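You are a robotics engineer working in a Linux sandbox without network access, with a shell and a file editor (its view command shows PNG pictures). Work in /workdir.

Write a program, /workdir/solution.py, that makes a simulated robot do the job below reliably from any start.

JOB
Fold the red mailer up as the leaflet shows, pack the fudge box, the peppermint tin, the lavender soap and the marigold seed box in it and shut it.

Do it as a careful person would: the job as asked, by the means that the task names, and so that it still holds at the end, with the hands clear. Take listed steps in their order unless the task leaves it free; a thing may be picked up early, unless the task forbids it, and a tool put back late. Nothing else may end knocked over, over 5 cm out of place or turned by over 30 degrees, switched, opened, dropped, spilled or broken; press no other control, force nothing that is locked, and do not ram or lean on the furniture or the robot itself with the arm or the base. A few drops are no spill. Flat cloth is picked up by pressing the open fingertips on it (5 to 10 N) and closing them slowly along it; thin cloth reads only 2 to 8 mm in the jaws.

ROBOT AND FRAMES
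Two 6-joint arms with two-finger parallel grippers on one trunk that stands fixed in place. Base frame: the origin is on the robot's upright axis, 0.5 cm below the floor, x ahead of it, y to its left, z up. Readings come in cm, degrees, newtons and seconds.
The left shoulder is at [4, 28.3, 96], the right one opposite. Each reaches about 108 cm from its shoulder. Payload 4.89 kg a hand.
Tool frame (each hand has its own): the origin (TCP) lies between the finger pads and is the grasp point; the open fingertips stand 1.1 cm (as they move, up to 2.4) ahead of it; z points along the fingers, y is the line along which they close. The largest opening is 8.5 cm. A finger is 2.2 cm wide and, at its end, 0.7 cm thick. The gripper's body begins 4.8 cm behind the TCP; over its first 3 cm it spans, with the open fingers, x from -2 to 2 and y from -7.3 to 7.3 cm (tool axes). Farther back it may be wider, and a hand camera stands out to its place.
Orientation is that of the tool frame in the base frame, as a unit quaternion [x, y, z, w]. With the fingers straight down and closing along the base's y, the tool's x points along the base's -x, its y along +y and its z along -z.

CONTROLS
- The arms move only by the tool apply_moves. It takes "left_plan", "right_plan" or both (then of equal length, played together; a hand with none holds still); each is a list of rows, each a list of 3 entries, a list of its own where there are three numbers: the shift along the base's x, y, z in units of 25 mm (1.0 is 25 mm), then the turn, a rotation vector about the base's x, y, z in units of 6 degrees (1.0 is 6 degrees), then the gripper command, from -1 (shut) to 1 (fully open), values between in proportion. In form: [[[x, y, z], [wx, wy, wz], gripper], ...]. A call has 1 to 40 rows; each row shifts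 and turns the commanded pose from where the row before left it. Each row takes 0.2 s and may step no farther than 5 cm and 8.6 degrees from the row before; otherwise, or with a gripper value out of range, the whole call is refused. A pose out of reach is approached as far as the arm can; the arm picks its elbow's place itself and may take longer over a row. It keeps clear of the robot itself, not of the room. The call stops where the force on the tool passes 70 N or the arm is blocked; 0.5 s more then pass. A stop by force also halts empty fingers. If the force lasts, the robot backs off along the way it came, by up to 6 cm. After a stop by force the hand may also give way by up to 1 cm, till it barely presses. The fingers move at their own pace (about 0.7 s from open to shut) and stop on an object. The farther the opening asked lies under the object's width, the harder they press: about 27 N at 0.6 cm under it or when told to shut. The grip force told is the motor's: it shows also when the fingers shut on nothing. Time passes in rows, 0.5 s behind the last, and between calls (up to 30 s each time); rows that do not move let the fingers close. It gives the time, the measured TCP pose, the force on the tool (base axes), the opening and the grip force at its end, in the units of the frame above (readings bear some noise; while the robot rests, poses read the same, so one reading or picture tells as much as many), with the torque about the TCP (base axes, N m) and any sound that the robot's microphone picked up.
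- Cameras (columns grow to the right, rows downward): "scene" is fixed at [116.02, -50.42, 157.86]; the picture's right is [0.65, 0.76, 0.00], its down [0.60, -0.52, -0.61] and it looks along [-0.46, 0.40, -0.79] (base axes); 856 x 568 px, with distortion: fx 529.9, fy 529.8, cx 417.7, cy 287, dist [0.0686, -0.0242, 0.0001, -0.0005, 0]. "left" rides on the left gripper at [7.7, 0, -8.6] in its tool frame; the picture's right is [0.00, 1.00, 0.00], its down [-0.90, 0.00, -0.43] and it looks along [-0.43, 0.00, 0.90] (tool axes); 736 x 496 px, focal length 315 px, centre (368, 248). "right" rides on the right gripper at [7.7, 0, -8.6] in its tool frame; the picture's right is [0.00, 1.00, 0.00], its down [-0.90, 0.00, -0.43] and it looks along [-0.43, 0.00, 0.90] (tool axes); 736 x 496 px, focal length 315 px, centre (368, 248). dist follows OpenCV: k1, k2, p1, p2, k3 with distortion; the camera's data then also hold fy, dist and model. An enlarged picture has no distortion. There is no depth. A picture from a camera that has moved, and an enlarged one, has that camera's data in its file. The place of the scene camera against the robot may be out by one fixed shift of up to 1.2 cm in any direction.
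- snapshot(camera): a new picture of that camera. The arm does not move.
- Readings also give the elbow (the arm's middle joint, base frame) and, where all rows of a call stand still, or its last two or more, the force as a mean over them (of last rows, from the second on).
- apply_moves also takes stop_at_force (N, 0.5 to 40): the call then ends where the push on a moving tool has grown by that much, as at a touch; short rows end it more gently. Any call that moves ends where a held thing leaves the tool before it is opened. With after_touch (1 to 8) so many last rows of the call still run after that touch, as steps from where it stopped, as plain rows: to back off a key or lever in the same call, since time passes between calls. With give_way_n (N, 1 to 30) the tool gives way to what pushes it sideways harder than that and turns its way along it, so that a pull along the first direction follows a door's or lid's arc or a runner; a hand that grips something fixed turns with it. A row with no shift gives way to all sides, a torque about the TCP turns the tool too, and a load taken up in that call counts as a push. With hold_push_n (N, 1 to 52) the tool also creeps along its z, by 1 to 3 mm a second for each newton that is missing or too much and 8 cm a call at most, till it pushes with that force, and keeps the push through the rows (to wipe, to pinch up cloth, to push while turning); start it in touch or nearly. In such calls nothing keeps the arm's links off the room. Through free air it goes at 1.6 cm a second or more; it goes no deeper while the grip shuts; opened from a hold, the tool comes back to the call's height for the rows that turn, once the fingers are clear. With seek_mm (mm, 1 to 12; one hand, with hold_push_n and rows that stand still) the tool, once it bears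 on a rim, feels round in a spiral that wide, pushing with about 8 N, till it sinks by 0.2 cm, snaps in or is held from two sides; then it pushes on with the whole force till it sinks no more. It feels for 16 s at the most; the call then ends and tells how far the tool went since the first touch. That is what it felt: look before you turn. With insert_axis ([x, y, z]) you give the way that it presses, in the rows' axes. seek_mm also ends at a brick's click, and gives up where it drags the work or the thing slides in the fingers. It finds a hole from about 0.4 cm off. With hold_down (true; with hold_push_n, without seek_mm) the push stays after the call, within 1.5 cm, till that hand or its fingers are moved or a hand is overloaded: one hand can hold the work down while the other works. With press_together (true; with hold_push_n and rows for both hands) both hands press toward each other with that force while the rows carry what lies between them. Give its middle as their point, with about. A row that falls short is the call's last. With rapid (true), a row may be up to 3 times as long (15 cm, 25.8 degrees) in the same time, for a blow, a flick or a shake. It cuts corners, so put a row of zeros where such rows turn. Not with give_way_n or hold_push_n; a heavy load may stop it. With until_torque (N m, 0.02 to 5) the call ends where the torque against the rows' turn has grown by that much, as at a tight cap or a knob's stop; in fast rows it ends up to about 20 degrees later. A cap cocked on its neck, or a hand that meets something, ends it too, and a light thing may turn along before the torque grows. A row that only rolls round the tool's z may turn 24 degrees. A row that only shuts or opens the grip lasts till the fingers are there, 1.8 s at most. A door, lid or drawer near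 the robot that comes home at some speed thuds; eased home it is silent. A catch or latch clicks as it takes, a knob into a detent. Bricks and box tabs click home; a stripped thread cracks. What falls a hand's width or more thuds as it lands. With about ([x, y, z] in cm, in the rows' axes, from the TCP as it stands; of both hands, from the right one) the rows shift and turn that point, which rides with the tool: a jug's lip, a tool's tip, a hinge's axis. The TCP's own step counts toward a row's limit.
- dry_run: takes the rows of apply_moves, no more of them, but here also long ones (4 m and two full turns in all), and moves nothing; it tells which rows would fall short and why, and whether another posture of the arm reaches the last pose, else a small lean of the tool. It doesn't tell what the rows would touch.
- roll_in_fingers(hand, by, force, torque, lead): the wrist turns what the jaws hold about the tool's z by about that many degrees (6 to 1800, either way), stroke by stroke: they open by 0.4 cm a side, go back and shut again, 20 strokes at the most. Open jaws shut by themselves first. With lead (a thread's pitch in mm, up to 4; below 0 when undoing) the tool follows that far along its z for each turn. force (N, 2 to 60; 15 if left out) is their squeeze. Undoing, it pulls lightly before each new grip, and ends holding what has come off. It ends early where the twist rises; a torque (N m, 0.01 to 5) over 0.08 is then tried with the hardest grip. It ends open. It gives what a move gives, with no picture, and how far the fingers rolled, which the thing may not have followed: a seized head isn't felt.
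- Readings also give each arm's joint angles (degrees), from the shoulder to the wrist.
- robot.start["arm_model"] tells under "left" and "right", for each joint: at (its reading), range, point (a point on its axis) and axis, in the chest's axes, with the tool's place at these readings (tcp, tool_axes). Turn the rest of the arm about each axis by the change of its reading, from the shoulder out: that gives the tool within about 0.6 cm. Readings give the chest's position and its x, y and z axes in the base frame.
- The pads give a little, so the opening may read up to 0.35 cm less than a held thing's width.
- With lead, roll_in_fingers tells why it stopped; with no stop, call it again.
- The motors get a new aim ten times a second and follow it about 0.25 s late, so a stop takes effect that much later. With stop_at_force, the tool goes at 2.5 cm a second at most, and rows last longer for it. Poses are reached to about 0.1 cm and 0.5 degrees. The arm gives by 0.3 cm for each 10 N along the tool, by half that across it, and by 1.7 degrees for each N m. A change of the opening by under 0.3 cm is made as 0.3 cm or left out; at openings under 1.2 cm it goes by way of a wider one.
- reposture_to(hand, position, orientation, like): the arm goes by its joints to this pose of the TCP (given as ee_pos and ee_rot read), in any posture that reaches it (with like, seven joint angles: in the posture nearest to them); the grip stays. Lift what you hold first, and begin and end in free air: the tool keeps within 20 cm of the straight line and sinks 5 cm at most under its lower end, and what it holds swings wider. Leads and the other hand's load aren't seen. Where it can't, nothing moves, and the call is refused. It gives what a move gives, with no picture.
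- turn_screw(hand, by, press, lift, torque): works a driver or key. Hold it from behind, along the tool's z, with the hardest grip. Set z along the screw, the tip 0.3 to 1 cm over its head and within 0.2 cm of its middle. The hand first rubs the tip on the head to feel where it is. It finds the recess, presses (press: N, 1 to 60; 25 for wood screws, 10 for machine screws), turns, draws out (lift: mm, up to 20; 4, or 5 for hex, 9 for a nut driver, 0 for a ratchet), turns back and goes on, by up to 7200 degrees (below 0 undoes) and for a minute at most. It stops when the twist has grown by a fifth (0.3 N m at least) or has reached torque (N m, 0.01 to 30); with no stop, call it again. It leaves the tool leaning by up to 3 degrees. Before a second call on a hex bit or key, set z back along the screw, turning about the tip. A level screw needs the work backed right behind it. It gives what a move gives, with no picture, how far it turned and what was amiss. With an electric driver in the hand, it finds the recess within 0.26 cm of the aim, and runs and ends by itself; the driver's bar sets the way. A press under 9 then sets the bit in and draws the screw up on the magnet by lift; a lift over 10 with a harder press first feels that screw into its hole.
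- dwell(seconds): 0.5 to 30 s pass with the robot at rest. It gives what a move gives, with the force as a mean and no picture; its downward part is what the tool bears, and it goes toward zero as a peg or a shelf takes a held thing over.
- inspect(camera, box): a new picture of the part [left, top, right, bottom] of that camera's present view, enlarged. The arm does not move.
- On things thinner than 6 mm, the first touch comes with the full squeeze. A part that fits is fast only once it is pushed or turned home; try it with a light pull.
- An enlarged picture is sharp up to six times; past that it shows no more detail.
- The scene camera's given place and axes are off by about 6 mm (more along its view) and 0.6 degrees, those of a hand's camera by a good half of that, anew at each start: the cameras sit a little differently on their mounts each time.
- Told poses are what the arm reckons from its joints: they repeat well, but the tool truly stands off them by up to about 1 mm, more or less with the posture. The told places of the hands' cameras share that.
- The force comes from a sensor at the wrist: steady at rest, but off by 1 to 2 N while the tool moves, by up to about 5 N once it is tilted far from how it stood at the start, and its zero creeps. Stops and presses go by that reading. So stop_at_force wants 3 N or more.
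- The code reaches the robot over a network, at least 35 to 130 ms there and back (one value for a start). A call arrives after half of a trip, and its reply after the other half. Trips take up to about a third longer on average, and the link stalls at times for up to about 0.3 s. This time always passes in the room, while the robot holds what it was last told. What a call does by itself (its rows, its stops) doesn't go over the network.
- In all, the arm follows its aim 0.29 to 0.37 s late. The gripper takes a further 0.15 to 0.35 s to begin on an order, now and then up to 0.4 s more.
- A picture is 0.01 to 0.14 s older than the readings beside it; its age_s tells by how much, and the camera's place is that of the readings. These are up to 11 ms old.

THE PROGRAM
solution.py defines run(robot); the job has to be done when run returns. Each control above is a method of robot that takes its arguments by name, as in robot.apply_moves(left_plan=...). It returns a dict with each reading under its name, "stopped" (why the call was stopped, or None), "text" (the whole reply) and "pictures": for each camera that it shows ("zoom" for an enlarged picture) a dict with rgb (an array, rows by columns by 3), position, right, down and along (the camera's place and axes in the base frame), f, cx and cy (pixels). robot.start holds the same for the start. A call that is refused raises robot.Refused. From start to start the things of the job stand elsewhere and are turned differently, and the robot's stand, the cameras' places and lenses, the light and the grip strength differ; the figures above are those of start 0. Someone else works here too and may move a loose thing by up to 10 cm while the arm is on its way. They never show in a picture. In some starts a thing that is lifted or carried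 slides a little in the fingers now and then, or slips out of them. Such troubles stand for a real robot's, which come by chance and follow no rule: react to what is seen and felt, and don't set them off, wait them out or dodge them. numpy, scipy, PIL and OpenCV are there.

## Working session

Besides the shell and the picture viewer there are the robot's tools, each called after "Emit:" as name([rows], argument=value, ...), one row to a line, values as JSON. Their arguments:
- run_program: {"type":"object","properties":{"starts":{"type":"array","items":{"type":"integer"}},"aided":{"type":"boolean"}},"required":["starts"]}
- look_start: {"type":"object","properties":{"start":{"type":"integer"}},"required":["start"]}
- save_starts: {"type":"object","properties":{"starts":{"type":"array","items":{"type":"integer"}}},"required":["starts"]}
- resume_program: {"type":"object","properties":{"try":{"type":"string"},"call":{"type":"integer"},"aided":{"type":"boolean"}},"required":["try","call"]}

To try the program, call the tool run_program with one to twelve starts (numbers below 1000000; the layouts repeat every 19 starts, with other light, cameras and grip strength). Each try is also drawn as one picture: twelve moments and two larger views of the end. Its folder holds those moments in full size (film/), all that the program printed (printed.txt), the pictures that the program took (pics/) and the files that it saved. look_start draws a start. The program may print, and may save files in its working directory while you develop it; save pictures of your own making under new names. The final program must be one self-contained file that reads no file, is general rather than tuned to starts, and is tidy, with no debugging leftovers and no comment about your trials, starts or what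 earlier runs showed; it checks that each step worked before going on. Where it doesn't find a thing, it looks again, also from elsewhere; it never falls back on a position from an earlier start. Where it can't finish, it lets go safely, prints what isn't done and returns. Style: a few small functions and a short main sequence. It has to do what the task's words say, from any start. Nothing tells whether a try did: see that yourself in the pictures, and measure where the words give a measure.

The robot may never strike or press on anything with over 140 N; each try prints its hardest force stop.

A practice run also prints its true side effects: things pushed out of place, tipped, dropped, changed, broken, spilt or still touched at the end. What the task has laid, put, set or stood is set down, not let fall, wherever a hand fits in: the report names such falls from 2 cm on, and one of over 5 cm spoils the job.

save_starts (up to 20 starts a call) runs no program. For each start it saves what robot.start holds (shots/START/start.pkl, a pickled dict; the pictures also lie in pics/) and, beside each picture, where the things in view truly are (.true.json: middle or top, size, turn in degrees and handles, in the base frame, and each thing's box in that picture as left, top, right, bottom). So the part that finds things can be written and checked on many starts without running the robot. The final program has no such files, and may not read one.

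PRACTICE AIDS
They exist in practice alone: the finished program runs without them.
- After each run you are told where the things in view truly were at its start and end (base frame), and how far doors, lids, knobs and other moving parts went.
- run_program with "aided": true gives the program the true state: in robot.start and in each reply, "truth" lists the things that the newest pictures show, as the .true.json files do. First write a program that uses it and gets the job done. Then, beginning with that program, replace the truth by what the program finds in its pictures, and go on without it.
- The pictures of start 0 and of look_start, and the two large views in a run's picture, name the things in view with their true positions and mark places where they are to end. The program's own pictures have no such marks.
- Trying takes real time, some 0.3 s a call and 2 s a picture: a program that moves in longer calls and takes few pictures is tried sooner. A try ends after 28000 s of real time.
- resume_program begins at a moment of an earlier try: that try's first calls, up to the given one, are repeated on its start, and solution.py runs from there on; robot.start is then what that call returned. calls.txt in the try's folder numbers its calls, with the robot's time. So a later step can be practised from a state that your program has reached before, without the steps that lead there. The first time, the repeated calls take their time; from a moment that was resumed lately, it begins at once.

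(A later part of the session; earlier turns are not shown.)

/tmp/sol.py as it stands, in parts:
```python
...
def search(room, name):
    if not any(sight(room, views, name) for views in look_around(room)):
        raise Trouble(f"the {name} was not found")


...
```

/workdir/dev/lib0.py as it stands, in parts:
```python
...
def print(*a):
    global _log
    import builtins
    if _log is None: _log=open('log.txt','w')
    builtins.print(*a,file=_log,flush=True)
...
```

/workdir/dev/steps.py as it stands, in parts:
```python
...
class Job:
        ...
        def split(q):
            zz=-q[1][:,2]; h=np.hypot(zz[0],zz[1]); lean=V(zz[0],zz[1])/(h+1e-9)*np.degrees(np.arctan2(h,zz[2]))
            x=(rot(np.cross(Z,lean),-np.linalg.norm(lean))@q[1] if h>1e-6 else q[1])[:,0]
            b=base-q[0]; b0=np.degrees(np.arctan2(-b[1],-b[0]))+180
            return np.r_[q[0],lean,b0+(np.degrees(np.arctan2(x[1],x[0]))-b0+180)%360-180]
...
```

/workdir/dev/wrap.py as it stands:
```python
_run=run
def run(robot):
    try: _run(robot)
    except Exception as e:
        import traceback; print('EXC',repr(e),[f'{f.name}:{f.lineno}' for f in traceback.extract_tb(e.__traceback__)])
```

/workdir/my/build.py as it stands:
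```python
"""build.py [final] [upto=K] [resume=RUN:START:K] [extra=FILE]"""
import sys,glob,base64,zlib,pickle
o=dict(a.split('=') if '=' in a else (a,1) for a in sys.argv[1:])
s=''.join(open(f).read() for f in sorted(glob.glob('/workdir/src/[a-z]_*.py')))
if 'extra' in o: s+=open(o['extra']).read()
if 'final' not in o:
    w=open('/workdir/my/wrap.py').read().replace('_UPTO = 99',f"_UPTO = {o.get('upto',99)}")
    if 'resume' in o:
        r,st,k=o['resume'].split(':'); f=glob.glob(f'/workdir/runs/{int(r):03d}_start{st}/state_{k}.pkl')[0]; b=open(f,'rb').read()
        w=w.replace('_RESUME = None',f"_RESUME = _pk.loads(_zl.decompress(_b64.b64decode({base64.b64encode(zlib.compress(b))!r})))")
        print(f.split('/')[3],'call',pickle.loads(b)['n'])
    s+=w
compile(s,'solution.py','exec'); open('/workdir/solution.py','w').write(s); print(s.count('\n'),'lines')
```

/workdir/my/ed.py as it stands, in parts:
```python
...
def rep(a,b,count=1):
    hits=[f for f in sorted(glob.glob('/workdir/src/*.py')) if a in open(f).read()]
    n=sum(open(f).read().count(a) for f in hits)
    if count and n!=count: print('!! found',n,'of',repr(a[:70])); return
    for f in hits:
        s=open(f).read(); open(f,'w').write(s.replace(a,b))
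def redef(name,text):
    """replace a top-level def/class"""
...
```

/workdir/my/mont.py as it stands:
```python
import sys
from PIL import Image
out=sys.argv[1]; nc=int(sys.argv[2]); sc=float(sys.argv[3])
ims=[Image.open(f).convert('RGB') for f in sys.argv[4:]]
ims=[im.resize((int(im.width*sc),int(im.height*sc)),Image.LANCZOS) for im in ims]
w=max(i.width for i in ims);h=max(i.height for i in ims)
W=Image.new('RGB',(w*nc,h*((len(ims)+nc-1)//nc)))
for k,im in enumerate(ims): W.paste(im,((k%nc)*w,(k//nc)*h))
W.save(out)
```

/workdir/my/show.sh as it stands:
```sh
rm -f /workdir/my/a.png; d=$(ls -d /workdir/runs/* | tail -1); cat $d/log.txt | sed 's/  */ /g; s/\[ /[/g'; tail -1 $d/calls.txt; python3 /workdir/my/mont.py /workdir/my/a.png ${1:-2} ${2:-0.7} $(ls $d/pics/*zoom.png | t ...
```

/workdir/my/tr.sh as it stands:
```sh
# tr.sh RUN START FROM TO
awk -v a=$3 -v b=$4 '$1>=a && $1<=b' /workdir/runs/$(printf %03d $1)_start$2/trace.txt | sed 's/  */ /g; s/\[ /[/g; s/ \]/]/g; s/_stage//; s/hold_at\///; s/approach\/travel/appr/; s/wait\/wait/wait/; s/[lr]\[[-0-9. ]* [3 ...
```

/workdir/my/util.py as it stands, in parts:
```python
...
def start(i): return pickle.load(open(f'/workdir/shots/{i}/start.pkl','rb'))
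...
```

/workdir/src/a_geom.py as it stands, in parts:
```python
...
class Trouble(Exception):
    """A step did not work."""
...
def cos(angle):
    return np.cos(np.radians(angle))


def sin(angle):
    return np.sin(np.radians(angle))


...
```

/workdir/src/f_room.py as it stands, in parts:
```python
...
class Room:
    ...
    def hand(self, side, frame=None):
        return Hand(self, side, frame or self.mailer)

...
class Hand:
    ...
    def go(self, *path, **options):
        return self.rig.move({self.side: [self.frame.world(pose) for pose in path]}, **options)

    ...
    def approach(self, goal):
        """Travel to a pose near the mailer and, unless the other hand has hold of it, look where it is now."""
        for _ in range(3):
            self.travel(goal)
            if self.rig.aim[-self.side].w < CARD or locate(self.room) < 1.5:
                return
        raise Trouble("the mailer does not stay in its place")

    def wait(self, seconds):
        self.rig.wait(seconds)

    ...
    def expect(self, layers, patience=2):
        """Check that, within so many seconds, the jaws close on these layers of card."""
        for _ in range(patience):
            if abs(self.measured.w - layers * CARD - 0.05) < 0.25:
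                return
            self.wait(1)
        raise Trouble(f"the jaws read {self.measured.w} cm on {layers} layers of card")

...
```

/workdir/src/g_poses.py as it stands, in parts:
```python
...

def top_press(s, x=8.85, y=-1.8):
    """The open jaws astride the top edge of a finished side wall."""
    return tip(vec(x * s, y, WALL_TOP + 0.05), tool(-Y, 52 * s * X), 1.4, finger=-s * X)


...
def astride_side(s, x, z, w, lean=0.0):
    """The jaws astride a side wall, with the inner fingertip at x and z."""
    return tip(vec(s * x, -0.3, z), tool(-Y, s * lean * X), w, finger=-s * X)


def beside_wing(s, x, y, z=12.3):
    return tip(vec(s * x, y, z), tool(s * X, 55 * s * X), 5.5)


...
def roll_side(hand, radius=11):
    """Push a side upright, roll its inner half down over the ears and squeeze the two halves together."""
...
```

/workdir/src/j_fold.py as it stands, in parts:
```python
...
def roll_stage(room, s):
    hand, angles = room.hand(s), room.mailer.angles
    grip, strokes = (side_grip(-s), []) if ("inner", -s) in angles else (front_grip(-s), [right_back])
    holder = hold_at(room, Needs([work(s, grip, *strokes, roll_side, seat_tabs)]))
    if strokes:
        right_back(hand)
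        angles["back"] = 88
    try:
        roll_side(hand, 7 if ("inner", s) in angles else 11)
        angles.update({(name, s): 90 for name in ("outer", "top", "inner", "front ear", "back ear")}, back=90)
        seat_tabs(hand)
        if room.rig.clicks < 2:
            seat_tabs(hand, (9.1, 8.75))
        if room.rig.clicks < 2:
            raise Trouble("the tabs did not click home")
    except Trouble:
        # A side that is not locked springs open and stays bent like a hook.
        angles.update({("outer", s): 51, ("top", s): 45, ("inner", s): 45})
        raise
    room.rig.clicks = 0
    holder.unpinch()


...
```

```bash
cd /workdir && cat my/sq.py | head -30; for s in 100 102 103 104 106 107 114 117; do echo == $s; grep -E 'roll_side' runs/069_start$s/trace.txt | grep -vE 'approach' | sed 's/  */ /g; s/\[ /[/g' | awk '{ $2=""; print }' | sed -E 's/[lr]\[[-0-9. ]*\] F\[[-0-9 ]*\] w0\.[23][0-9]* g[0-9]* //' | head -5 | tail -4 | cut -c1-150; grep heard runs/069_start$s/log.txt | sed 's/  */ /g' | cut -c1-70 | head -2; done
```

```text
import glob,re,sys,os
for d in sorted(glob.glob('runs/'+sys.argv[1]+'_start*')):
    if not os.path.exists(d+'/trace.txt') or not open(d+'/log.txt').read().startswith('#0'): continue
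    C=[l.split() for l in open(d+'/calls.txt')]; snap=[int(c[0]) for c in C if c[-1]=='snapshot']
    L=open(d+'/log.txt').read(); ev=[(snap[int(p)-1],n) for p,n in re.findall(r'sight p(\d+) (\w)',L) if int(p)<=len(snap)]
    cr=[int(x) for x in re.findall(r'(\d+) \S+ heard: crack',L)]
    sl=[int(x) for x in re.findall(r'STOP (\d+) \S*(?:pack|move_aside)\S* stopped.*left',L)]
    T=[l for l in open(d+'/trace.txt')]; out=[]
    sh=max([int(x) for l in T[:14] for x in re.findall(r'g(\d+)',l)],default=0)
    for a,b in zip(T,T[1:]):
        if 'squeeze' in a.split()[1] and 'squeeze' not in b.split()[1]:
            n=int(a.split()[0]); nm=[e[1] for e in ev if e[0]<n][-1]; g=re.findall(r'w([\d.]+) g(\d+)',a)
            out.append(f"{nm}{g[0][1] if g else '-'}"+('C' if any(n-30<c<n+8 for c in cr) else '')+('S' if any(n<c<n+10 for c in sl) else ''))
    if out: print(d[5:].replace('start',''),f'shut{sh}',*out)
== 100
330  r[8.2 -0.3 3.9] F[-1 0 1] w3.37 e[-2 1 0] 0 rfe=90 riw=64 row=89 rwt=94
331  r[8.9 -0.3 3.3] F[-3 0 -2] w0.92 g24 e[-1 0 1] 0 tilt1 riw=109 rwt=71
332  r[9.1 -0.2 3.8] F[0 0 -1] w3.04 e[-2 0 0] 0 riw=104 rwt=75
333  r[9.1 -0.3 11.3] F[-1 0 -1] w3.04 e[-2 0 0] 0
 336 roll_stage/seat_tabs heard: click, click
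 360 roll_stage/roll_side heard: click, click
== 102
307  r[8.1 -0.2 3.8] F[-1 0 3] w3.45 g1 e[0 0 1] -0 rfe=89 riw=58 row=89 rwt=98
308  r[9.1 -0.2 3.2] F[-2 0 0] w0.92 g34 e[0 0 1] -0 riw=109 rwt=71
309  r[9.1 -0.2 3.9] F[0 1 0] w2.99 e[0 0 1] -0 riw=100 rwt=79
310  r[9.1 -0.3 11.3] F[0 0 0] w2.99 e[0 0 1] -0
 313 roll_stage/seat_tabs heard: click, click
 342 roll_stage/seat_tabs heard: click, click
== 103
330  r[8. -0.3 3.9] F[0 1 2] w3.46 g1 e[-4 0 0] 1 rfe=90 riw=61 row=89 rwt=98
331  r[8.8 -0.4 3.3] F[-6 -1 0] w0.94 g32 e[-2 -1 0] -0 riw=109 rwt=71
332  r[9. -0.3 3.8] F[1 0 -1] w2.99 e[-4 0 0] -0 riw=101 rwt=78
333  r[9. -0.3 11.3] F[0 0 -1] w2.99 e[-4 0 0] -0
 336 roll_stage/seat_tabs heard: click, click
 365 roll_stage/seat_tabs heard: click, click
== 104
463  r[8. -0.3 3.8] F[0 -1 2] w3.43 g1 e[-3 0 1] -0 rfe=90 riw=60 row=89 rwt=98
464  r[8.9 -0.4 3.3] F[-3 -1 0] w0.91 g73 e[-1 0 1] -0 riw=110 rwt=70
465  r[9. -0.4 3.8] F[1 -1 0] w2.95 e[-3 0 1] -0 riw=101 rwt=78
466  r[9. -0.3 11.4] F[1 -1 0] w2.95 e[-3 0 1] -0
 469 roll_stage/seat_tabs heard: click, click
 498 roll_stage/seat_tabs heard: click, click
== 106
412  r[8.1 -0.3 3.8] F[-1 0 2] w3.37 e[-1 0 1] -0 rfe=90 riw=58 row=89 rwt=98
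413  r[9. -0.3 3.3] F[-3 0 -1] w0.92 g44 e[0 1 1] -0 riw=110 rwt=70
414  r[9.1 -0.3 3.8] F[0 -1 -1] w3.0 e[-1 0 1] -0 riw=101 rwt=78
415  r[9. -0.4 11.3] F[-1 1 0] w3.0 e[-1 0 1] -0
 418 roll_stage/seat_tabs heard: click, click
 447 roll_stage/seat_tabs heard: click, click
== 107
412  r[8.1 -0.3 3.9] F[-2 0 2] w3.43 g1 e[-4 1 0] 0 rfe=90 riw=62 row=89 rwt=98
413  r[8.8 -0.3 3.4] F[-7 1 3] w0.94 g53 e[-2 0 0] -1 riw=110 rwt=70
414  r[9.1 -0.3 3.8] F[-1 1 -1] w3.0 e[-4 1 0] 0 riw=100 rwt=79
415  r[9. -0.3 11.3] F[-1 1 -1] w3.0 e[-4 1 0] 0
 418 roll_stage/seat_tabs heard: click, click
 447 roll_stage/seat_tabs heard: click, click
== 114
301  r[7.8 -0.3 5. ] F[2 1 0] w4.15 g24 e[-1 1 1] -0 rfe=89 riw=74 row=89 rwt=90
329  r[13.2 -0.3 8.7] F[1 -1 1] w4.28 e[-1 0 1] -0 rbe=84 row=63 rwt=55
330  r[8.1 -0.3 3.8] F[-1 -1 2] w3.47 e[-1 0 1] -0 rbe=90 riw=70 row=90 rwt=88
331  r[8.9 -0.3 3.2] F[-5 0 -4] w1.63 g20 e[3 -1 2] -0 tilt1 riw=101 rwt=72
 337 roll_stage/seat_tabs heard: click, click
 409 roll_stage/seat_tabs heard: click, click
== 117
297  r[8.1 -0.3 3.9] F[-1 0 3] w3.44 g1 e[0 1 0] -0 rfe=90 riw=58 row=89 rwt=98
298  r[9. -0.3 3.3] F[-1 1 -2] w0.92 g52 e[0 1 2] -0 riw=109 rwt=71
299  r[9. -0.3 3.8] F[-1 0 0] w3.0 e[0 1 0] -0 riw=101 rwt=78
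300  r[9. -0.3 11.3] F[-1 0 0] w3.0 e[0 1 0] -0
 303 roll_stage/seat_tabs heard: click, click
 332 roll_stage/seat_tabs heard: click, click
```

```bash
cd /workdir && cat > my/rs.py <<'E'
import glob,re,sys,os
for d in sorted(glob.glob('runs/'+sys.argv[1]+'_start*')):
    if not os.path.exists(d+'/trace.txt'): continue
    A={}; out=[]; k=0
    for l in open(d+'/trace.txt'):
        A.update({a:int(b) for a,b in re.findall(r'(\w+)=(-?\d+)',l)})
        w=l.split()[1]
        if w.endswith('roll_side'):
            k+=1
            if k==1:
                x=float(re.search(r'l\[ *([-\d.]+)',l)[1]); s='l' if x<-11 else 'r'; out.append(f"|{s} bw{A.get('bw')} l{A.get('l',0)}")
            if k in(2,3,4): out.append(f"{A.get(s+'wt')}/{A.get(s+'iw')}")
        elif 'roll_side' not in w: k=0
    if out: print(d[5:].replace('start',''),*out)
E
python3 my/rs.py '0[5-6]*' | cut -c1-150
```

```text
050_0 |r bw83 l1 55/104 59/121 56/114 |r bw84 l1 56/107 58/121 58/117 |r bw83 l1 55/108 59/121 59/118 |r bw84 l1 56/110 59/120 59/120
052_0 |r bw85 l0 54/105 58/122 55/114
053_0 |r bw85 l0 66/93 70/110 70/110
054_13 |r bw85 l1 98/60 71/110 78/102 |l bw88 l1 98/57 70/110 78/101
054_15 |r bw85 l1 98/57 70/110 79/100 |l bw88 l1 98/57 70/110 78/101
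054_16 |r bw86 l1 98/62 70/110 80/99 |l bw88 l1 98/57 70/111 79/100
054_18 |r bw85 l1 98/59 70/110 75/104 |l bw88 l1 98/57 70/110 78/102
054_5 |r bw85 l2 1/1 1/1
054_7 |r bw85 l1 52/7 |r bw86 l1 93/70 93/70 93/70 |r bw84 l1 85/71 71/104 74/105 |l bw87 l1 87/7 96/13 |l bw87 l1 99/57 82/86 79/101
054_9 |r bw86 l1 91/67 70/110 74/106 |l bw86 l1 99/57 71/109 77/102
056_12 |r bw86 l1 98/59 70/110 78/101 |l bw86 l1 98/58 71/109 78/102
056_14 |r bw85 l1 88/10 |r bw85 l1 99/51 70/110 78/101 |l bw88 l1 98/56 71/109 78/101
056_19 |r bw85 l1 98/63 70/110 78/101 |l bw88 l1 98/56 71/110 79/100
056_20 |r bw85 l2 98/54 71/109 78/101 |l bw88 l2 98/56 70/110 78/101
056_22 |r bw85 l1 91/65 71/110 74/105 |l bw88 l1 98/58 71/109 77/102
056_28 |r bw85 l3 93/62 70/110 75/104 |l bw87 l3 99/56 71/109 78/101
056_30 |r bw84 l1 98/60 71/109 78/101 |l bw88 l1 98/56 71/110 79/100
056_34 |r bw86 l1 98/58 70/110 79/101 |l bw88 l1 98/57 69/111 78/101
056_5 |r bw85 l2 97/59 79/90 74/106 |l bw88 l2 98/63 98/63 |l bw88 l2 69/107 69/110 72/107
056_7 |r bw85 l1 92/66 74/98 74/106 |l bw88 l1 98/58 75/96 77/102
058_21 |r bw86 l1 98/57 70/110 78/102 |l bw87 l1 98/57 71/110 78/101
058_23 |r bw85 l1 97/59 71/110 78/101 |l bw88 l1 98/56 71/109 78/101
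058_25 |r bw85 l1 98/61 70/110 78/101 |l bw88 l1 98/58 70/110 78/101
058_27 |r bw86 l1 98/61 70/110 79/100 |l bw88 l1 98/58 71/109 78/101
058_29 |r bw85 l1 94/61 70/110 75/104 |l bw88 l1 98/57 71/109 77/102
058_32 |r bw85 l1 98/59 70/110 79/100 |l bw88 l1 98/57 70/110 79/101
058_35 |r bw85 l1 98/58 70/110 77/102 |l bw88 l1 98/57 70/110 76/103
058_36 |r bw86 l1 97/58 70/110 78/102 |l bw86 l1 98/58 70/110 77/102
058_37 |r bw85 l2 98/60 70/110 79/100 |l bw88 l2 98/56 73/107 78/101
068_25 |r bw85 l1 98/60 71/109 79/100 |l bw88 l1 98/57 70/110 78/101
069_100 |r bw85 l2 94/64 71/109 75/104 |l bw88 l2 98/56 80/100 80/100
069_102 |r bw85 l1 98/58 71/109 79/100 |l bw88 l1 98/58 70/111 78/101
069_103 |r bw85 l1 98/61 71/109 78/101 |l bw88 l1 98/59 71/109 78/101
069_104 |r bw85 l1 98/60 70/110 78/101 |l bw88 l1 98/56 70/110 78/102
069_106 |r bw85 l1 98/58 70/110 78/101 |l bw88 l1 98/57 70/110 78/101
069_107 |r bw85 l1 98/62 70/110 79/100 |l bw88 l1 98/57 76/104 78/101
069_109 |r bw81 l12 67/90 64/116 58/109 |r bw81 l12 61/94 61/119 56/110 |r bw81 l12 61/95 61/118 58/109 |r bw80 l12 59/58
069_114 |r bw84 l2 90/74 |r bw84 l2 88/70 72/101 72/107 |l bw88 l2 98/62 98/62 |l bw88 l2 92/65 70/105 78/102
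069_115 |r bw84 l2 70/87 68/112 62/105 |r bw85 l2 58/99 60/119 58/109 |r bw85 l2 45/78 |r bw86 l2 50/79
069_117 |r bw84 l2 98/58 71/109 78/101 |l bw88 l2 98/57 71/109 78/101
```

```bash
cd /workdir && cat > my/rb.py <<'E'
import glob,re,sys,os
for d in sorted(glob.glob('runs/'+sys.argv[1]+'_start*')):
    if not os.path.exists(d+'/trace.txt'): continue
    A={}; out=[]; last=''
    for l in open(d+'/trace.txt'):
        B={a:int(b) for a,b in re.findall(r'(\w+)=(-?\d+)',l)}; A.update(B)
        w=l.split()[1]
        if 'wing' in w or 'seat' in w: break
        st=w.split('_')[0]
        if st in('back','ear','raise','roll') and st!=last: out.append('|'+st); last=st
        if w.endswith('right_back'): out.append(f"<{A.get('bw')}/{A.get('l',0)}>")
        elif 'bw' in B and last!='back' or 'bw' in B and A['bw']>80: out.append(B['bw'])
        if 'l' in B and not w.endswith('right_back'): out.append(f"l{B['l']}")
    if out: print(d[5:].replace('start',''),*out)
E
python3 my/rb.py '069' | cut -c1-200;  python3 my/rb.py '058' | cut -c1-200; sh my/tr.sh 69 109 180 196 | cut -c1-170;  sh my/tr.sh 69 109 224 230 | cut -c1-170
```

```text
069_100 |back l2 104 l9 134 l17 143 l15 148 l6 150 l2 155 l-7 158 l-12 91 l1 |ear 87 82 |raise |roll <82/1> <82/12> <82/2> <82/2> <85/2>
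069_102 |back l2 104 l9 138 l1 142 146 148 150 154 l-3 l-5 158 l-8 96 l0 |ear 93 91 84 80 84 79 |raise |roll <81/0> <81/3> <81/1> <81/1> <85/1>
069_103 |back l2 104 l8 138 l1 143 147 150 153 l-2 155 l-5 159 l-11 95 l0 |ear 93 89 84 80 84 79 |raise |roll <79/0> <79/4> <79/1> <79/1> <85/1>
069_104 |back l2 104 l8 135 l1 141 145 148 150 152 l-1 154 93 |ear 91 86 83 81 |raise |roll <81/-1> <81/6> <81/1> <81/1> <85/1>
069_106 |back l2 104 l9 135 l1 141 146 149 152 l-1 154 l-3 94 l0 |ear 92 88 83 |raise |roll <83/0> <83/4> <83/1> <83/1> <85/1>
069_107 |back l2 103 l9 138 l4 142 146 148 150 l2 155 l-4 l-6 159 l-12 97 l0 |ear 94 85 |raise |roll <85/0> <85/4> <85/1> <85/1> <85/1>
069_109 |back l2 103 l9 134 l24 142 l16 147 l7 150 l3 154 l-5 l-3 93 l8 |ear 89 83 |raise |roll <83/8> <83/14> <83/12> <83/12> <81/12>
069_114 |back l2 104 l9 135 l19 144 l13 149 l4 152 l-1 159 l-14 93 l0 |ear 90 83 80 83 78 |raise |roll <78/0> <78/12> l10 <78/2> <78/2> <84/2> <84/2> <84/12> l9 <84/2> <84/2> <84/2>
069_115 |back l2 104 l9 135 l12 146 l9 149 l2 153 l-5 157 l-12 92 l0 |ear 90 81 76 |raise 78 |roll <78/0> <88/9> <88/2> <88/2> <84/2> 82
069_117 |back l2 103 l9 137 l12 142 146 l9 148 l6 151 l4 l0 156 l-6 l-10 159 l-11 96 l0 |ear 93 84 82 86 84 |raise |roll <84/0> <84/5> <84/2> <84/2> <84/2>
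058_21 2 0 |back l2 104 l9 135 l1 144 147 149 151 l-1 92 |ear 90 83 78 81 |raise |roll 79 <79/-1> <79/4> <79/1> <79/1> <86/1>
058_23 |back l2 104 l9 136 l1 142 146 149 152 l-2 155 l-4 94 l0 |ear 91 84 82 |raise |roll <82/0> <82/4> <82/1> <82/1> <85/1>
058_25 |back l2 104 l9 136 l1 141 144 147 150 152 l-1 154 l-3 94 l0 |ear 91 84 80 |raise |roll <80/0> <80/4> <80/1> <80/1> <85/1>
058_27 |back l2 103 l9 135 l1 140 142 144 146 149 151 153 l-1 92 |ear 90 85 83 |raise |roll <83/-1> <83/4> <83/1> <83/1> <86/1>
058_29 |back l2 104 l9 136 l1 144 150 153 l-4 156 l-9 91 l0 |ear 89 83 80 |raise |roll <80/0> <80/4> <80/1> <80/1> <85/1>
058_32 |back l2 103 l9 135 l1 140 143 145 147 150 152 92 |ear 90 88 84 79 <79/1> <92/4> <92/1> <86/1> <86/1> 82 77 |raise |roll <77/1> <77/4> <77/1> <77/1> <85/1>
058_35 |back l3 104 l9 138 l1 144 149 152 l-2 159 l-11 l-14 94 l0 |ear 92 90 84 |raise 81 |roll <81/0> <81/3> <81/1> <81/1> <85/1>
058_36 |back l2 103 l9 135 l1 142 147 150 154 l-3 94 l0 |ear 91 89 84 81 84 81 |raise |roll <81/0> <81/5> <81/1> <81/1> <86/1>
058_37 |back l2 104 l9 138 l14 143 147 l8 150 l6 152 l1 155 l-3 160 l-14 l-17 96 l0 |ear 94 91 84 80 83 78 |raise 80 |roll <80/0> <80/4> <80/2> <80/2> <85/2>
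180 appr/wait l[-3.5 31.6 6.9] F[-1 0 1] w1.27 r[17.1 0. 2.] F[-9 -1 36] w7.63 g14 e[2 -1 0] -1 
184 fold_back/get_under l[-3.5 23.2 17.4] F[-1 1 0] w1.27 g1 r[16.9 0.1 2.] F[-9 -2 35] w7.69 g14 e[0 -1 0] -0 l=2
185 back/fold_back l[-3.5 0.2 22.] F[-1 1 0] w1.27 r[16.9 0.1 2.] F[-10 -1 36] w7.69 g14 e[0 -1 0] -0 bw=103 l=9
186 back/fold_back l[-3.5 3.8 6.] F[0 0 3] w1.27 r[16.9 0.1 2.] F[-10 -2 36] w7.69 g14 e[0 -1 0] -0 bw=134 l=24
187 fold_back/bear l[-3.4 3.2 5.4] F[-8 15 24] w1.33 g4 r[16.9 0.1 2.] F[-8 -3 34] w7.69 g14 e[0 -1 0] -0 bw=142 lbe=-8 l=16 rbe=-8
188 bear/wait l[-3.5 3. 5.1] F[-5 8 16] w1.33 g2 r[16.9 0.1 2.] F[-8 -2 35] w7.69 g14 e[0 -1 0] -0 bw=147 fw=85 lbe=-25 l=7 rbe=-25
189 fold_back/bear l[-3.5 2.9 4.9] F[-8 12 24] w1.36 g4 r[16.9 0.1 2.] F[-8 -2 35] w7.69 g14 e[0 -1 0] -0 bw=150 lbe=-31 l=3 rbe=-31
190 bear/wait l[-3.5 2.7 4.6] F[-5 7 18] w1.33 g3 r[16.9 0.1 2.] F[-9 -2 35] w7.69 g14 e[0 -1 0] -0 bw=154 lbe=-48 l=-5 rbe=-48
191 fold_back/bear l[-3.5 2.7 4.6] F[-2 1 9] w1.27 r[16.9 0.1 2.] F[-9 -2 36] w7.63 g14 e[0 -1 0] -0 lbe=-50 rbe=-50
192 bear/wait l[-3.5 2.8 4.7] F[-2 0 10] w1.27 r[16.9 0.1 2.] F[-9 -2 36] w7.63 g14 e[0 -1 0] -0 
193 fold_back/bear l[-3.5 2.7 4.6] F[-4 2 12] w1.33 g1 r[16.9 0.1 2.] F[-9 -2 35] w7.63 g14 e[0 -1 0] -0 
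194 bear/wait l[-3.5 2.8 4.6] F[-4 1 12] w1.33 g1 r[16.9 0.1 2.] F[-9 -2 35] w7.63 g14 e[0 -1 0] -0 
195 fold_back/bear l[-3.5 2.8 4.6] F[-4 2 12] w1.33 r[16.9 0.1 2.] F[-9 -2 35] w7.63 g14 e[0 -1 0] -0 
196 bear/wait l[-3.5 2.7 4.6] F[-4 2 12] w1.33 g1 r[16.9 0.1 2.] F[-9 -2 35] w7.63 g14 e[0 -1 0] -0 
224 bear/wait l[-3.5 2.8 4.6] F[-2 0 10] w1.27 r[16.9 0.1 2.] F[-8 -2 35] w7.63 g14 e[0 -1 0] -0 
225 fold_back/bear l[-3.5 2.8 4.6] F[-2 0 10] w1.27 r[16.9 0.1 2.] F[-8 -2 35] w7.63 g14 e[0 -1 0] -0 
226 bear/wait l[-3.5 2.8 4.6] F[-2 0 10] w1.27 r[16.9 0.1 2.] F[-8 -2 35] w7.63 g14 e[0 -1 0] -0 
227 bear/wait l[-3.4 2.8 4.6] F[-2 0 10] w1.27 r[16.9 0.1 2.] F[-8 -2 35] w7.63 g14 e[0 -1 0] -0 
228 back/fold_back l[-3.5 16. 27.7] F[-1 0 0] w1.27 r[16.9 0.1 2.] F[-8 -2 35] w7.69 g14 e[0 -1 0] -0 bw=93 l=8 rbe=-26
229 rest/travel r[16.9 0.1 2.] F[-8 -2 35] w7.69 g14 e[0 -1 0] -0 
230 travel/wait r[16.9 0.1 2.] F[-8 -2 35] w7.69 g14 e[0 -1 0] -0 
```

```bash
cd /workdir && sh my/tr.sh 69 114 299 304 | cut -c1-190; sh my/tr.sh 69 114 329 335 | cut -c1-190;  sh my/tr.sh 69 114 358 364 | cut -c1-190; sh my/tr.sh 69 114 380 384 | cut -c1-190; sh my/tr.sh 69 114 401 407 | cut -c1-190; grep -n roll_side runs/056_start5/trace.txt | sed 's/  */ /g' | grep -v appr | cut -c1-190 | head -12
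```

```text
299 appr/wait l[-4.7 -5.6 5.9] F[-3 -1 5] w0.27 g31 r[27.4 -0.2 6.4] F[1 -2 1] w4.32 e[-3 0 1] -0 
300 roll/roll_side l[-4.7 -5.6 5.9] F[-5 -1 5] w0.27 g31 r[13.2 -0.3 12.8] F[1 0 1] w4.32 e[-3 0 1] 1 rbe=89 riw=3 row=85 rwt=4
301 roll/roll_side l[-4.6 -5.6 5.9] F[-2 -2 0] w0.27 g31 r[7.8 -0.3 5.] F[2 1 0] w4.15 g24 e[-1 1 1] -0 rfe=89 riw=74 row=89 rwt=90
302 let_go l[-4.6 -5.6 5.9] F[-1 -1 0] w0.27 g31 r[7.7 -0.3 5.] F[0 0 2] w6.26 e[-1 0 1] -0 riw=55 rwt=80
303 let_go l[-4.6 -5.6 5.9] F[0 -1 1] w0.27 g31 r[7.8 -0.3 10.9] F[0 0 0] w6.15 e[0 0 1] -0 rbe=82 riw=38 row=50 rwt=50
304 let_go l[-4.6 -5.6 5.9] F[0 -1 1] w2.28 r[7.8 -0.3 10.9] F[0 0 -1] w6.15 e[0 0 1] -0 
329 roll/roll_side l[-4.8 -5.7 5.9] F[-1 -1 3] w0.27 g31 r[13.2 -0.3 8.7] F[1 -1 1] w4.28 e[-1 0 1] -0 rbe=84 row=63 rwt=55
330 roll/roll_side l[-4.7 -5.7 5.9] F[-1 -1 4] w0.27 g30 r[8.1 -0.3 3.8] F[-1 -1 2] w3.47 e[-1 0 1] -0 rbe=90 riw=70 row=90 rwt=88
331 roll/roll_side l[-4.6 -5.6 5.9] F[4 -2 5] w0.31 g31 r[8.9 -0.3 3.2] F[-5 0 -4] w1.63 g20 e[3 -1 2] -0 tilt1 riw=101 rwt=72
332 expect/wait l[-4.7 -5.7 5.9] F[-1 -2 9] w0.27 g30 r[9. -0.3 3.2] F[-1 -1 -2] w0.92 g30 e[0 0 3] -0 tilt1 riw=109
333 roll/roll_side l[-4.8 -5.7 5.9] F[-6 -1 10] w0.27 g31 r[9. -0.3 3.8] F[0 0 0] w2.99 e[-1 0 2] -0 tilt1 riw=107
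334 roll/roll_side l[-4.8 -5.7 5.9] F[-3 -1 7] w0.27 g31 r[9. -0.3 11.3] F[0 0 0] w2.99 e[0 -1 1] -0 tilt1 
335 seat_tabs/appr l[-4.7 -5.7 5.9] F[-3 -1 5] w0.27 g31 r[11.2 0. 10.] F[1 -2 3] w1.39 e[0 -1 1] -0 
358 appr/wait l[-27.5 -0.4 6.4] F[0 -1 0] w4.28 r[9. -3.6 5.8] F[-1 -5 11] w0.95 g36 e[0 -1 1] 1 
359 roll/roll_side l[-13.2 -0.3 12.8] F[0 -1 0] w4.28 r[9. -3.6 5.8] F[-1 -2 5] w0.95 g36 e[0 -1 1] -0 liw=4 low=84 lwt=9
360 roll/roll_side l[-7.8 -0.2 4.8] F[3 -4 23] w4.15 g24 r[9. -3.5 5.8] F[1 2 9] w0.95 g36 e[0 -1 1] -0 lbe=89 lfe=90 liw=62 low=89 lwt=98
361 roll/roll_side l[-8.1 -0.2 4.8] F[24 -2 26] w4.22 g27 r[8.8 -3.5 5.8] F[-5 -1 6] w0.95 g36 e[-2 -1 1] -0 
362 expect/wait l[-8.1 -0.2 4.8] F[23 -3 27] w4.22 g26 r[8.8 -3.6 5.7] F[-6 1 8] w0.95 g37 e[-2 -1 1] -0 
363 expect/wait l[-8.1 -0.2 4.8] F[23 -3 26] w4.22 g26 r[8.8 -3.6 5.7] F[-6 1 7] w0.95 g36 e[-2 -1 1] -0 
364 expect/wait l[-8.1 -0.2 4.7] F[23 -3 26] w4.22 g26 r[8.8 -3.5 5.7] F[-7 1 7] w0.95 g36 e[-2 -1 1] -0 liw=65
380 expect/wait l[-8.2 -0.2 4.6] F[19 -3 25] w4.15 g24 r[8.6 -3.6 5.7] F[-10 4 7] w0.95 g35 e[-4 -1 1] -0 
381 expect/wait l[-8.3 -0.2 4.6] F[18 -2 26] w4.15 g24 r[8.6 -3.5 5.7] F[-10 0 5] w0.95 g36 e[-4 -1 1] -0 
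382 let_go l[-8.3 -0.1 4.6] F[0 -1 2] w6.15 r[9. -3.6 5.7] F[-2 -3 6] w0.95 g36 e[-1 -2 1] -0 liw=60 low=87 lwt=80
383 let_go l[-8.4 -0.2 10.6] F[0 -1 0] w6.15 r[9. -3.6 5.7] F[0 -2 6] w0.95 g36 e[-1 -2 1] -0 lbe=85 liw=43 low=50 lwt=57
384 let_go l[-8.4 -0.2 10.6] F[0 -1 0] w6.15 r[9. -3.6 5.7] F[0 0 0] w2.92 e[-1 -2 1] -0 
401 roll/roll_side l[-13.1 -0.4 8.7] F[0 -1 1] w4.28 r[9. -3.6 5.8] F[-1 -1 4] w0.95 g36 e[0 -2 1] -0 low=55 lwt=60
402 roll/roll_side l[-8.1 -0.3 3.7] F[1 -1 0] w3.43 r[9. -3.6 5.8] F[0 -3 5] w0.95 g36 e[0 -2 1] -0 lbe=89 liw=65 low=89 lwt=92
403 roll/roll_side l[-8.9 -0.4 3.3] F[1 0 0] w1.43 g20 r[8.9 -3.6 5.8] F[-3 -1 6] w0.95 g36 e[-2 -2 3] 1 tilt1 liw=105 lwt=70
404 expect/wait l[-9. -0.4 3.1] F[0 -1 -3] w0.92 g34 r[9. -3.6 5.8] F[-1 -3 7] w0.95 g36 e[-1 -2 2] 1 tilt1 lwt=74
405 roll/roll_side l[-9. -0.4 3.8] F[0 -1 0] w2.99 r[9. -3.6 5.8] F[-1 -2 5] w0.95 g35 e[0 -2 1] -0 liw=102 lwt=78
406 roll/roll_side l[-9. -0.4 11.3] F[-1 -1 0] w2.99 r[9. -3.6 5.8] F[-1 -4 9] w0.95 g36 e[0 -2 1] -0 
407 seat_tabs/appr l[-11.2 -0.1 10.] F[0 -2 0] w1.39 r[9. -3.6 5.8] F[-1 -3 8] w0.95 g36 e[0 -2 1] -0 
237:304 roll_stage/roll_side l[-4.7 -5.6 6. ] F[0 1 1] w0.28 g74 r[13.2 -0.3 12.8] F[1 0 0] w4.32 e[0 0 1] 0 rbe=89 row=86 rwt=4
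238:305 roll_stage/roll_side l[-4.7 -5.7 6. ] F[-1 0 1] w0.28 g74 r[ 8.1 -0.2 3.9] F[-1 1 3] w3.45 g1 e[ 0 -1 1] 0 rfe=90 riw=59 row=89 rwt=97
239:306 roll_stage/roll_side l[-4.5 -5.6 6. ] F[ 5 -1 3] w0.28 g74 r[ 8.8 -0.3 3.4] F[-4 2 -3] w2.05 g61 e[3 0 3] 0 tilt1 riw=90 rwt=79
240:307 roll_stage/roll_side/expect/wait/wait l[-4.5 -5.6 6. ] F[8 0 3] w0.28 g73 r[ 8.8 -0.3 3.4] F[-6 -5 8] w1.89 g78 e[3 0 2] 0 tilt1 riw=97 rwt=74
241:308 roll_stage/roll_side/expect/wait/wait l[-4.5 -5.6 6. ] F[4 0 2] w0.28 g73 r[ 8.9 -0.3 3.4] F[-4 1 -2] w1.73 g70 e[3 0 2] 0 tilt1 riw=100
242:309 roll_stage/roll_side/expect/wait/wait l[-4.6 -5.6 6. ] F[4 0 1] w0.28 g73 r[ 8.9 -0.3 3.4] F[-3 2 0] w1.61 g61 e[2 0 2] 0 tilt1 riw=103 rwt=71
243:310 roll_stage/roll_side/expect/wait/wait l[-4.6 -5.6 6. ] F[2 1 0] w0.28 g74 r[ 9. -0.3 3.3] F[-1 0 0] w1.2 g36 e[1 0 2] 0 tilt1 riw=108
244:311 roll_stage/roll_side/expect/wait/wait l[-4.6 -5.6 6. ] F[1 1 2] w0.28 g74 r[ 9. -0.3 3.3] F[-1 0 -1] w1.03 g60 e[1 0 2] 0 tilt1 
245:312 roll_stage/roll_side l[-4.7 -5.6 6. ] F[-1 1 2] w0.28 g74 r[ 9.1 -0.3 3.8] F[0 1 0] w2.99 e[ 0 -1 1] 0 riw=106 rwt=74
246:313 roll_stage/roll_side l[-4.7 -5.7 6. ] F[0 0 1] w0.28 g73 r[ 9. -0.4 11.4] F[ 0 0 -1] w2.99 e[ 0 -1 1] 0 
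265:335 roll_stage/roll_side l[-13.2 -0.3 12.7] F[-1 1 1] w4.28 r[ 9. -3.6 5.8] F[0 0 0] w0.97 g78 e[ 0 -1 1] 0 lbe=89 liw=3 low=83 lwt=10
266:336 roll_stage/roll_side l[-7.8 -0.3 4.9] F[ 4 0 26] w3.73 g18 r[ 9.1 -3.6 5.8] F[3 0 0] w0.97 g79 e[ 2 -2 1] 0 lfe=90 liw=63 low=89 lwt=98
```

```bash
cd /workdir && cat > solution.py <<'E'
import numpy as np
def run(robot):
    print(robot.start['text'][:900])
    p=np.array(robot.start['left_ee_pos'])
    for c in ('left','right','scene'):
        k=robot.snapshot(camera=c)['pictures'][c]
        d=p-np.array(k['position']); z=d@k['along']; u=k['cx']+k['f']*(d@k['right'])/z; v=k['cy']+k['f']*(d@k['down'])/z
        if c=='scene': robot.inspect(camera=c,box=[int(u-60),int(v-50),int(u+60),int(v+30)])
E
```

```text
(no output)
```

Emit:
resume_program(try="069_start114", call=360, aided=true)

```text
start 114: the program ran to its end; ended at 714 s after 4 calls; force stops 0; side effects: gift box right side is still touched; gift box right inner is still touched; gift box left side is still touched; gift box left inner is still touched; picture: runs/070_start114/film.png
truly, at the start (base frame, cm): red mailer middle [69.3, -11.0, 74.7], turned -24.0 degrees; fudge box middle [27.6, -10.3, 75.5], turned 25.0 degrees; red mailer inside top [69.5, -10.7, 74.8], turned -24.0 degrees; peppermint tin middle [47.9, 10.3, 75.4], turned 142.0 degrees; lavender soap middle [107.8, -23.0, 75.6], turned -62.0 degrees; marigold seed box middle [97.4, -13.9, 75.5], turned -35.0 degrees; mailer leaflet middle [69.9, 28.2, 87.8], turned -7.0 degrees; red mailer left lid wing middle [67.0, 9.2, 74.7], turned to 0.0 degrees (shut 90.0, open 0.0); red mailer front wall middle [65.7, -19.0, 74.7], turned to 0.0 degrees (shut 90.0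, open 0.0); red mailer right front ear middle [76.2, -23.7, 74.7], turned to -0.0 degrees (shut 90.0, open 0.0); red mailer left back ear middle [62.5, 1.6, 74.7], turned to 0.0 degrees (shut 90.0, open 0.0); red mailer left inner wall middle [51.7, -3.0, 74.7], turned to 0.0 degrees (shut 90.0, open 0.0); red mailer left wall top middle [54.8, -4.4, 74.7], turned to 0.0 degrees (shut 90.0, open 0.0); red mailer left front ear middle [55.3, -14.1, 74.7], turned to -0.0 degrees (shut 90.0, open 0.0); red mailer left outer wall middle [57.9, -5.8, 74.7], turned to -0.0 degrees (shut 90.0, open 0.0); red mailer lid middle [76.6, 4.9, 74.7], turned to -0.0 degrees (shut 90.0, open 0.0)
truly, at the end (base frame, cm): red mailer middle [56.3, -6.6, 74.7], turned -60.0 degrees; red mailer inside top [56.6, -6.4, 74.8], turned -60.0 degrees; peppermint tin middle [30.0, 9.1, 75.4], turned 126.0 degrees; lavender soap middle [107.8, -23.0, 75.6], turned -62.0 degrees; marigold seed box middle [97.4, -13.9, 75.5], turned -35.0 degrees; red mailer left inner wall middle [52.4, 0.0, 78.0], turned to 62.6 degrees (shut 90.0, open 0.0); red mailer left wall top middle [51.7, 1.2, 80.9], turned to 98.3 degrees (shut 90.0, open 0.0); red mailer left outer wall middle [51.6, 1.5, 77.8], turned to 89.1 degrees (shut 90.0, open 0.0); red mailer right front ear middle [58.2, -16.0, 77.7], turned to 89.5 degrees (shut 90.0, open 0.0); red mailer right wall top middle [60.9, -14.4, 80.9], turned to 94.7 degrees (shut 90.0, open 0.0); red mailer left front ear middle [49.0, -0.4, 77.7], turned to 89.5 degrees (shut 90.0, open 0.0); red mailer right outer wall middle [61.0, -14.7, 77.8], turned to 89.8 degrees (shut 90.0, open 0.0); red mailer right inner wall middle [60.7, -14.1, 77.8],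 turned to 85.8 degrees (shut 90.0, open 0.0); red mailer right back ear middle [63.7, -12.7, 77.8], turned to 89.5 degrees (shut 90.0, open 0.0); red mailer front wall middle [51.4, -9.5, 77.8], turned to 89.9 degrees (shut 90.0, open 0.0); red mailer left lid wing middle [56.1, 5.5, 86.5], turned to 0.3 degrees (shut 90.0, open 0.0)
truly, parts that move: red mailer left lid wing turns from 90 (shut) to 0 (open) degrees: 0 at the start, 0 to 0.3 on the way, 0.3 at the end; red mailer front wall turns from 90 (shut) to 0 (open) degrees: 0 at the start, 0 to 156.8 on the way, 89.9 at the end; red mailer right front ear turns from 90 (shut) to 0 (open) degrees: -0 at the start, -64.3 to 159.7 on the way, 89.5 at the end; red mailer left back ear turns from 90 (shut) to 0 (open) degrees: 0 at the start, -68.6 to 146.9 on the way, 89.4 at the end; red mailer left inner wall turns from 90 (shut) to 0 (open) degrees: 0 at the start, 0 to 62.6 on the way, 62.6 at the end; red mailer left wall top turns from 90 (shut) to 0 (open) degrees: 0 at the start, 0 to 98.5 on the way, 98.3 at the end; red mailer left front ear turns from 90 (shut) to 0 (open) degrees: -0 at the start, -64.3 to 161.1 on the way, 89.5 at the end; red mailer left outer wall turns from 90 (shut) to 0 (open) degrees: -0 at the start, -0 to 89.1 on the way, 89.1 at the end
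time_s: 713.5
left_ee_pos: [52.22, 0.06, 79.3]
left_ee_rot: [-0.263, 0.965, -0.002, 0.002]
left_ft_force: [-2.1, -5.1, 23.4]
left_torque: [0.36, -0.51, 0.08]
left_gripper_width: 4.15
left_grasp_force: 24.8
left_joint angles: [29.8, 33.5, 0.0, 102.2, 136.0, 90.0, 60.3]
left_elbow: [26.0, 29.69, 131.51]
right_ee_pos: [57.89, -16.13, 80.26]
right_ee_rot: [-0.261, 0.956, 0.035, 0.129]
right_ft_force: [2.3, 0.5, 9.1]
right_torque: [-0.36, 0.56, 0.0]
right_gripper_width: 0.95
right_grasp_force: 35.1
right_joint angles: [10.9, 26.5, 0.0, 120.7, 161.8, 84.9, -18.9]
right_elbow: [24.51, -37.7, 134.01]
left joints allow a turn about the tool's z of: [230.0, -110.0]
chest position: [-0.04, -0.01, 95.99]
chest axes: [[1.0, 0.0, 0.0005], [0.0, 1.0, 0.0001], [-0.0005, -0.0001, 1.0]]
```

```bash
cd /workdir/runs/070_start114 && ls pics/*.png | tail -4; python3 ../../my/mont.py /workdir/my/a.png 3 0.9 $(ls pics/*.png | tail -4 | grep -v scene.png)
```

```text
pics/411_left.png
pics/412_right.png
pics/413_scene.png
pics/414_zoom.png
```

View /workdir/my/a.png

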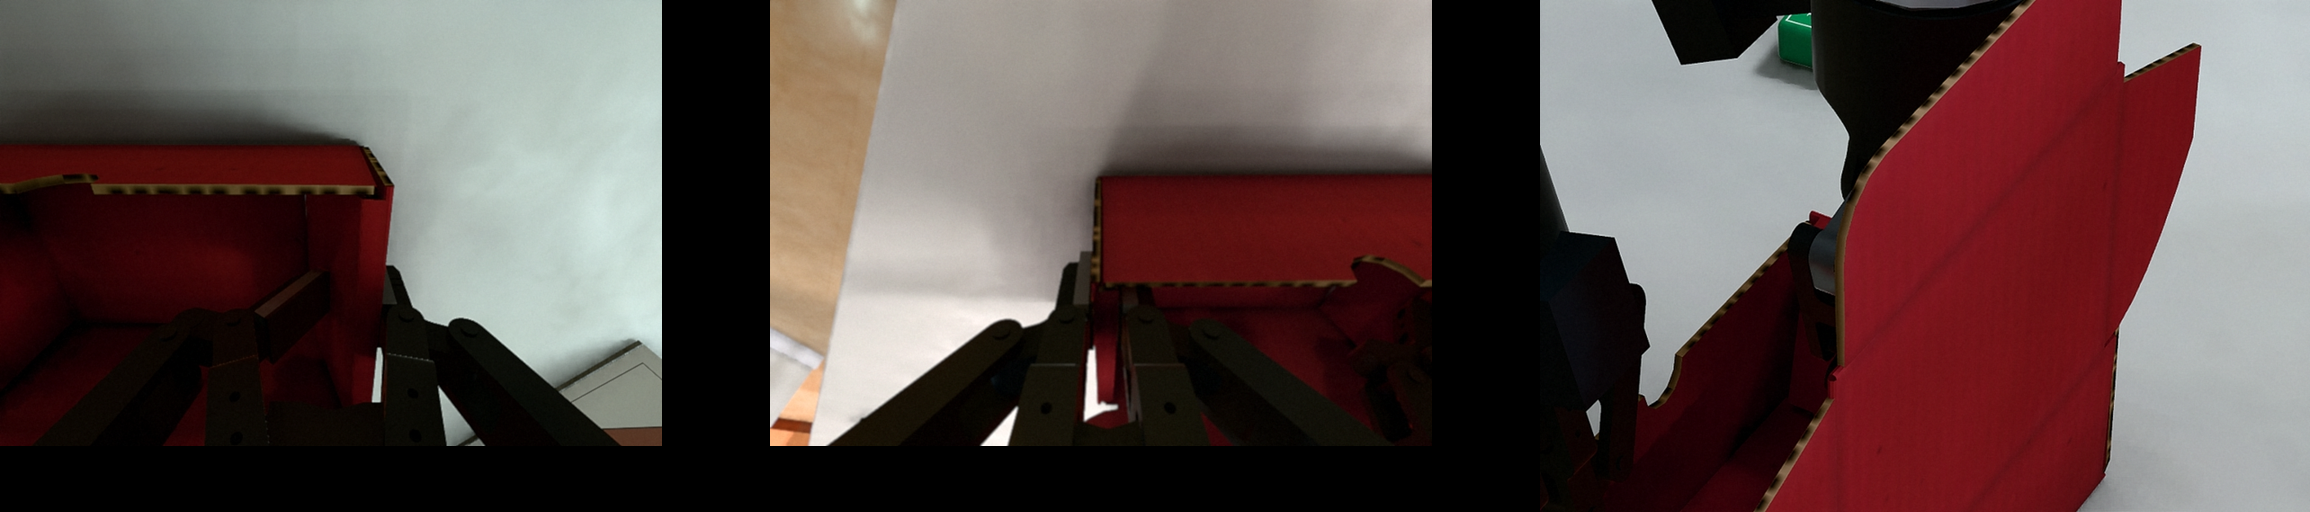

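```bash
cd /workdir && cat my/ed.py && cp -r src /tmp/src_069 && cat > /tmp/e.py <<'E'
import sys; sys.path.insert(0,'/workdir/my')
from ed import *
redef('g_poses','roll_side','''def roll_side(hand):
    """Push a side upright, roll its inner half down over the ears and squeeze the two halves together."""
    def leaning(*points):
        return (astride_side(s, x, z, 5.5, 35) for x, z in points)

    s = hand.side
    hand.approach(*leaning((24.4, 5.8)))
    hand.go(*leaning((21.5, 4.6), (19.5, 6.5), (17.6, 8.6), (15, 9.8), (12.2, 9.5), (10.1, 8.2)), step=2)
    # The first of the two top creases is set at a short lever, so that the second one later drives the tabs down.
    hand.go(*leaning((9, 8), (8.2, 7.4), (7.9, 6.85), (7.85, 6.25)), step=0.5)
    hand.wait(2)
    hand.go(*leaning((8.2, 7.4), (5.15, 8.4)), step=0.7)
    if hand.go(*(inner_push(s, slant) for slant in range(90, 19, -10)), step=0.5, stop_at_force=30):
        raise Trouble("the side's inner half caught on something")
    together = ((6.4, 1.5, 3.4), (6.4, 0.6, 3.4), (7.5, 0.6, 2.1), (8.3, 0.85, 1.25), (9, 0.95, 0))
    hand.go(*(astride_side(s, *at) for at in together), step=0.3)
    hand.expect(3, patience=20)
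    hand.go(astride_side(s, 7.5, 1.5, 3))
    hand.go(astride_side(s, 7.5, 9, 3))
''')
rep('g_poses','''def beside_wing(''','''def inner_push(s, slant):
    """The inner fingertip on a side's inner half, always at one spot, as it would curl up if it slid."""
    x, z = 8.55 - 3.9 * sin(slant), 6.5 - 3.9 * cos(slant)
    return astride_side(s, x, z, max(10.1 - x, 3.4), np.interp(slant, [30, 90], [0, 20]))


def beside_wing(''')
rep('g_poses','def top_press(s, x=8.85, y=-1.8)','def top_press(s, x=9.0, y=-3.7)')
rep('j_fold','roll_side(hand, 7 if ("inner", s) in angles else 11)','roll_side(hand)')
E
python3 /tmp/e.py && python3 my/build.py resume=69:109:7 upto=9
```

```text
import glob
def rep(a,b,count=1):
    hits=[f for f in sorted(glob.glob('/workdir/src/*.py')) if a in open(f).read()]
    n=sum(open(f).read().count(a) for f in hits)
    if count and n!=count: print('!! found',n,'of',repr(a[:70])); return
    for f in hits:
        s=open(f).read(); open(f,'w').write(s.replace(a,b))
def redef(name,text):
    """replace a top-level def/class"""
    import re
    for f in sorted(glob.glob('/workdir/src/*.py')):
        s=open(f).read(); m=re.search(rf'^(def|class) {name}\b.*?(?=\n\n\n|\Z)',s,re.S|re.M)
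        if m:
            t=text.strip('\n'); open(f,'w').write(s[:m.start()]+t+s[m.end()+(0 if t else 3):]); return
    print('!! no def',name)Traceback (most recent call last):
  File "/tmp/e.py", line 3, in <module>
    redef('g_poses','roll_side','''def roll_side(hand):
    ~~~~~^^^^^^^^^^^^^^^^^^^^^^^^^^^^^^^^^^^^^^^^^^^^^^
        """Push a side upright, roll its inner half down over the ears and squeeze the two halves together."""
        ^^^^^^^^^^^^^^^^^^^^^^^^^^^^^^^^^^^^^^^^^^^^^^^^^^^^^^^^^^^^^^^^^^^^^^^^^^^^^^^^^^^^^^^^^^^^^^^^^^^^^^
    ...<16 lines>...
        hand.go(astride_side(s, 7.5, 9, 3))
        ^^^^^^^^^^^^^^^^^^^^^^^^^^^^^^^^^^^
    ''')
    ^^^^
TypeError: redef() takes 2 positional arguments but 3 were given
```

```bash
cd /workdir && sed -i "s/redef('g_poses',/redef(/; s/rep('g_poses',/rep(/; s/rep('j_fold',/rep(/" /tmp/e.py && python3 /tmp/e.py && python3 my/build.py resume=69:109:7 upto=9
```

```text
069_start109 call 359
1950 lines
```

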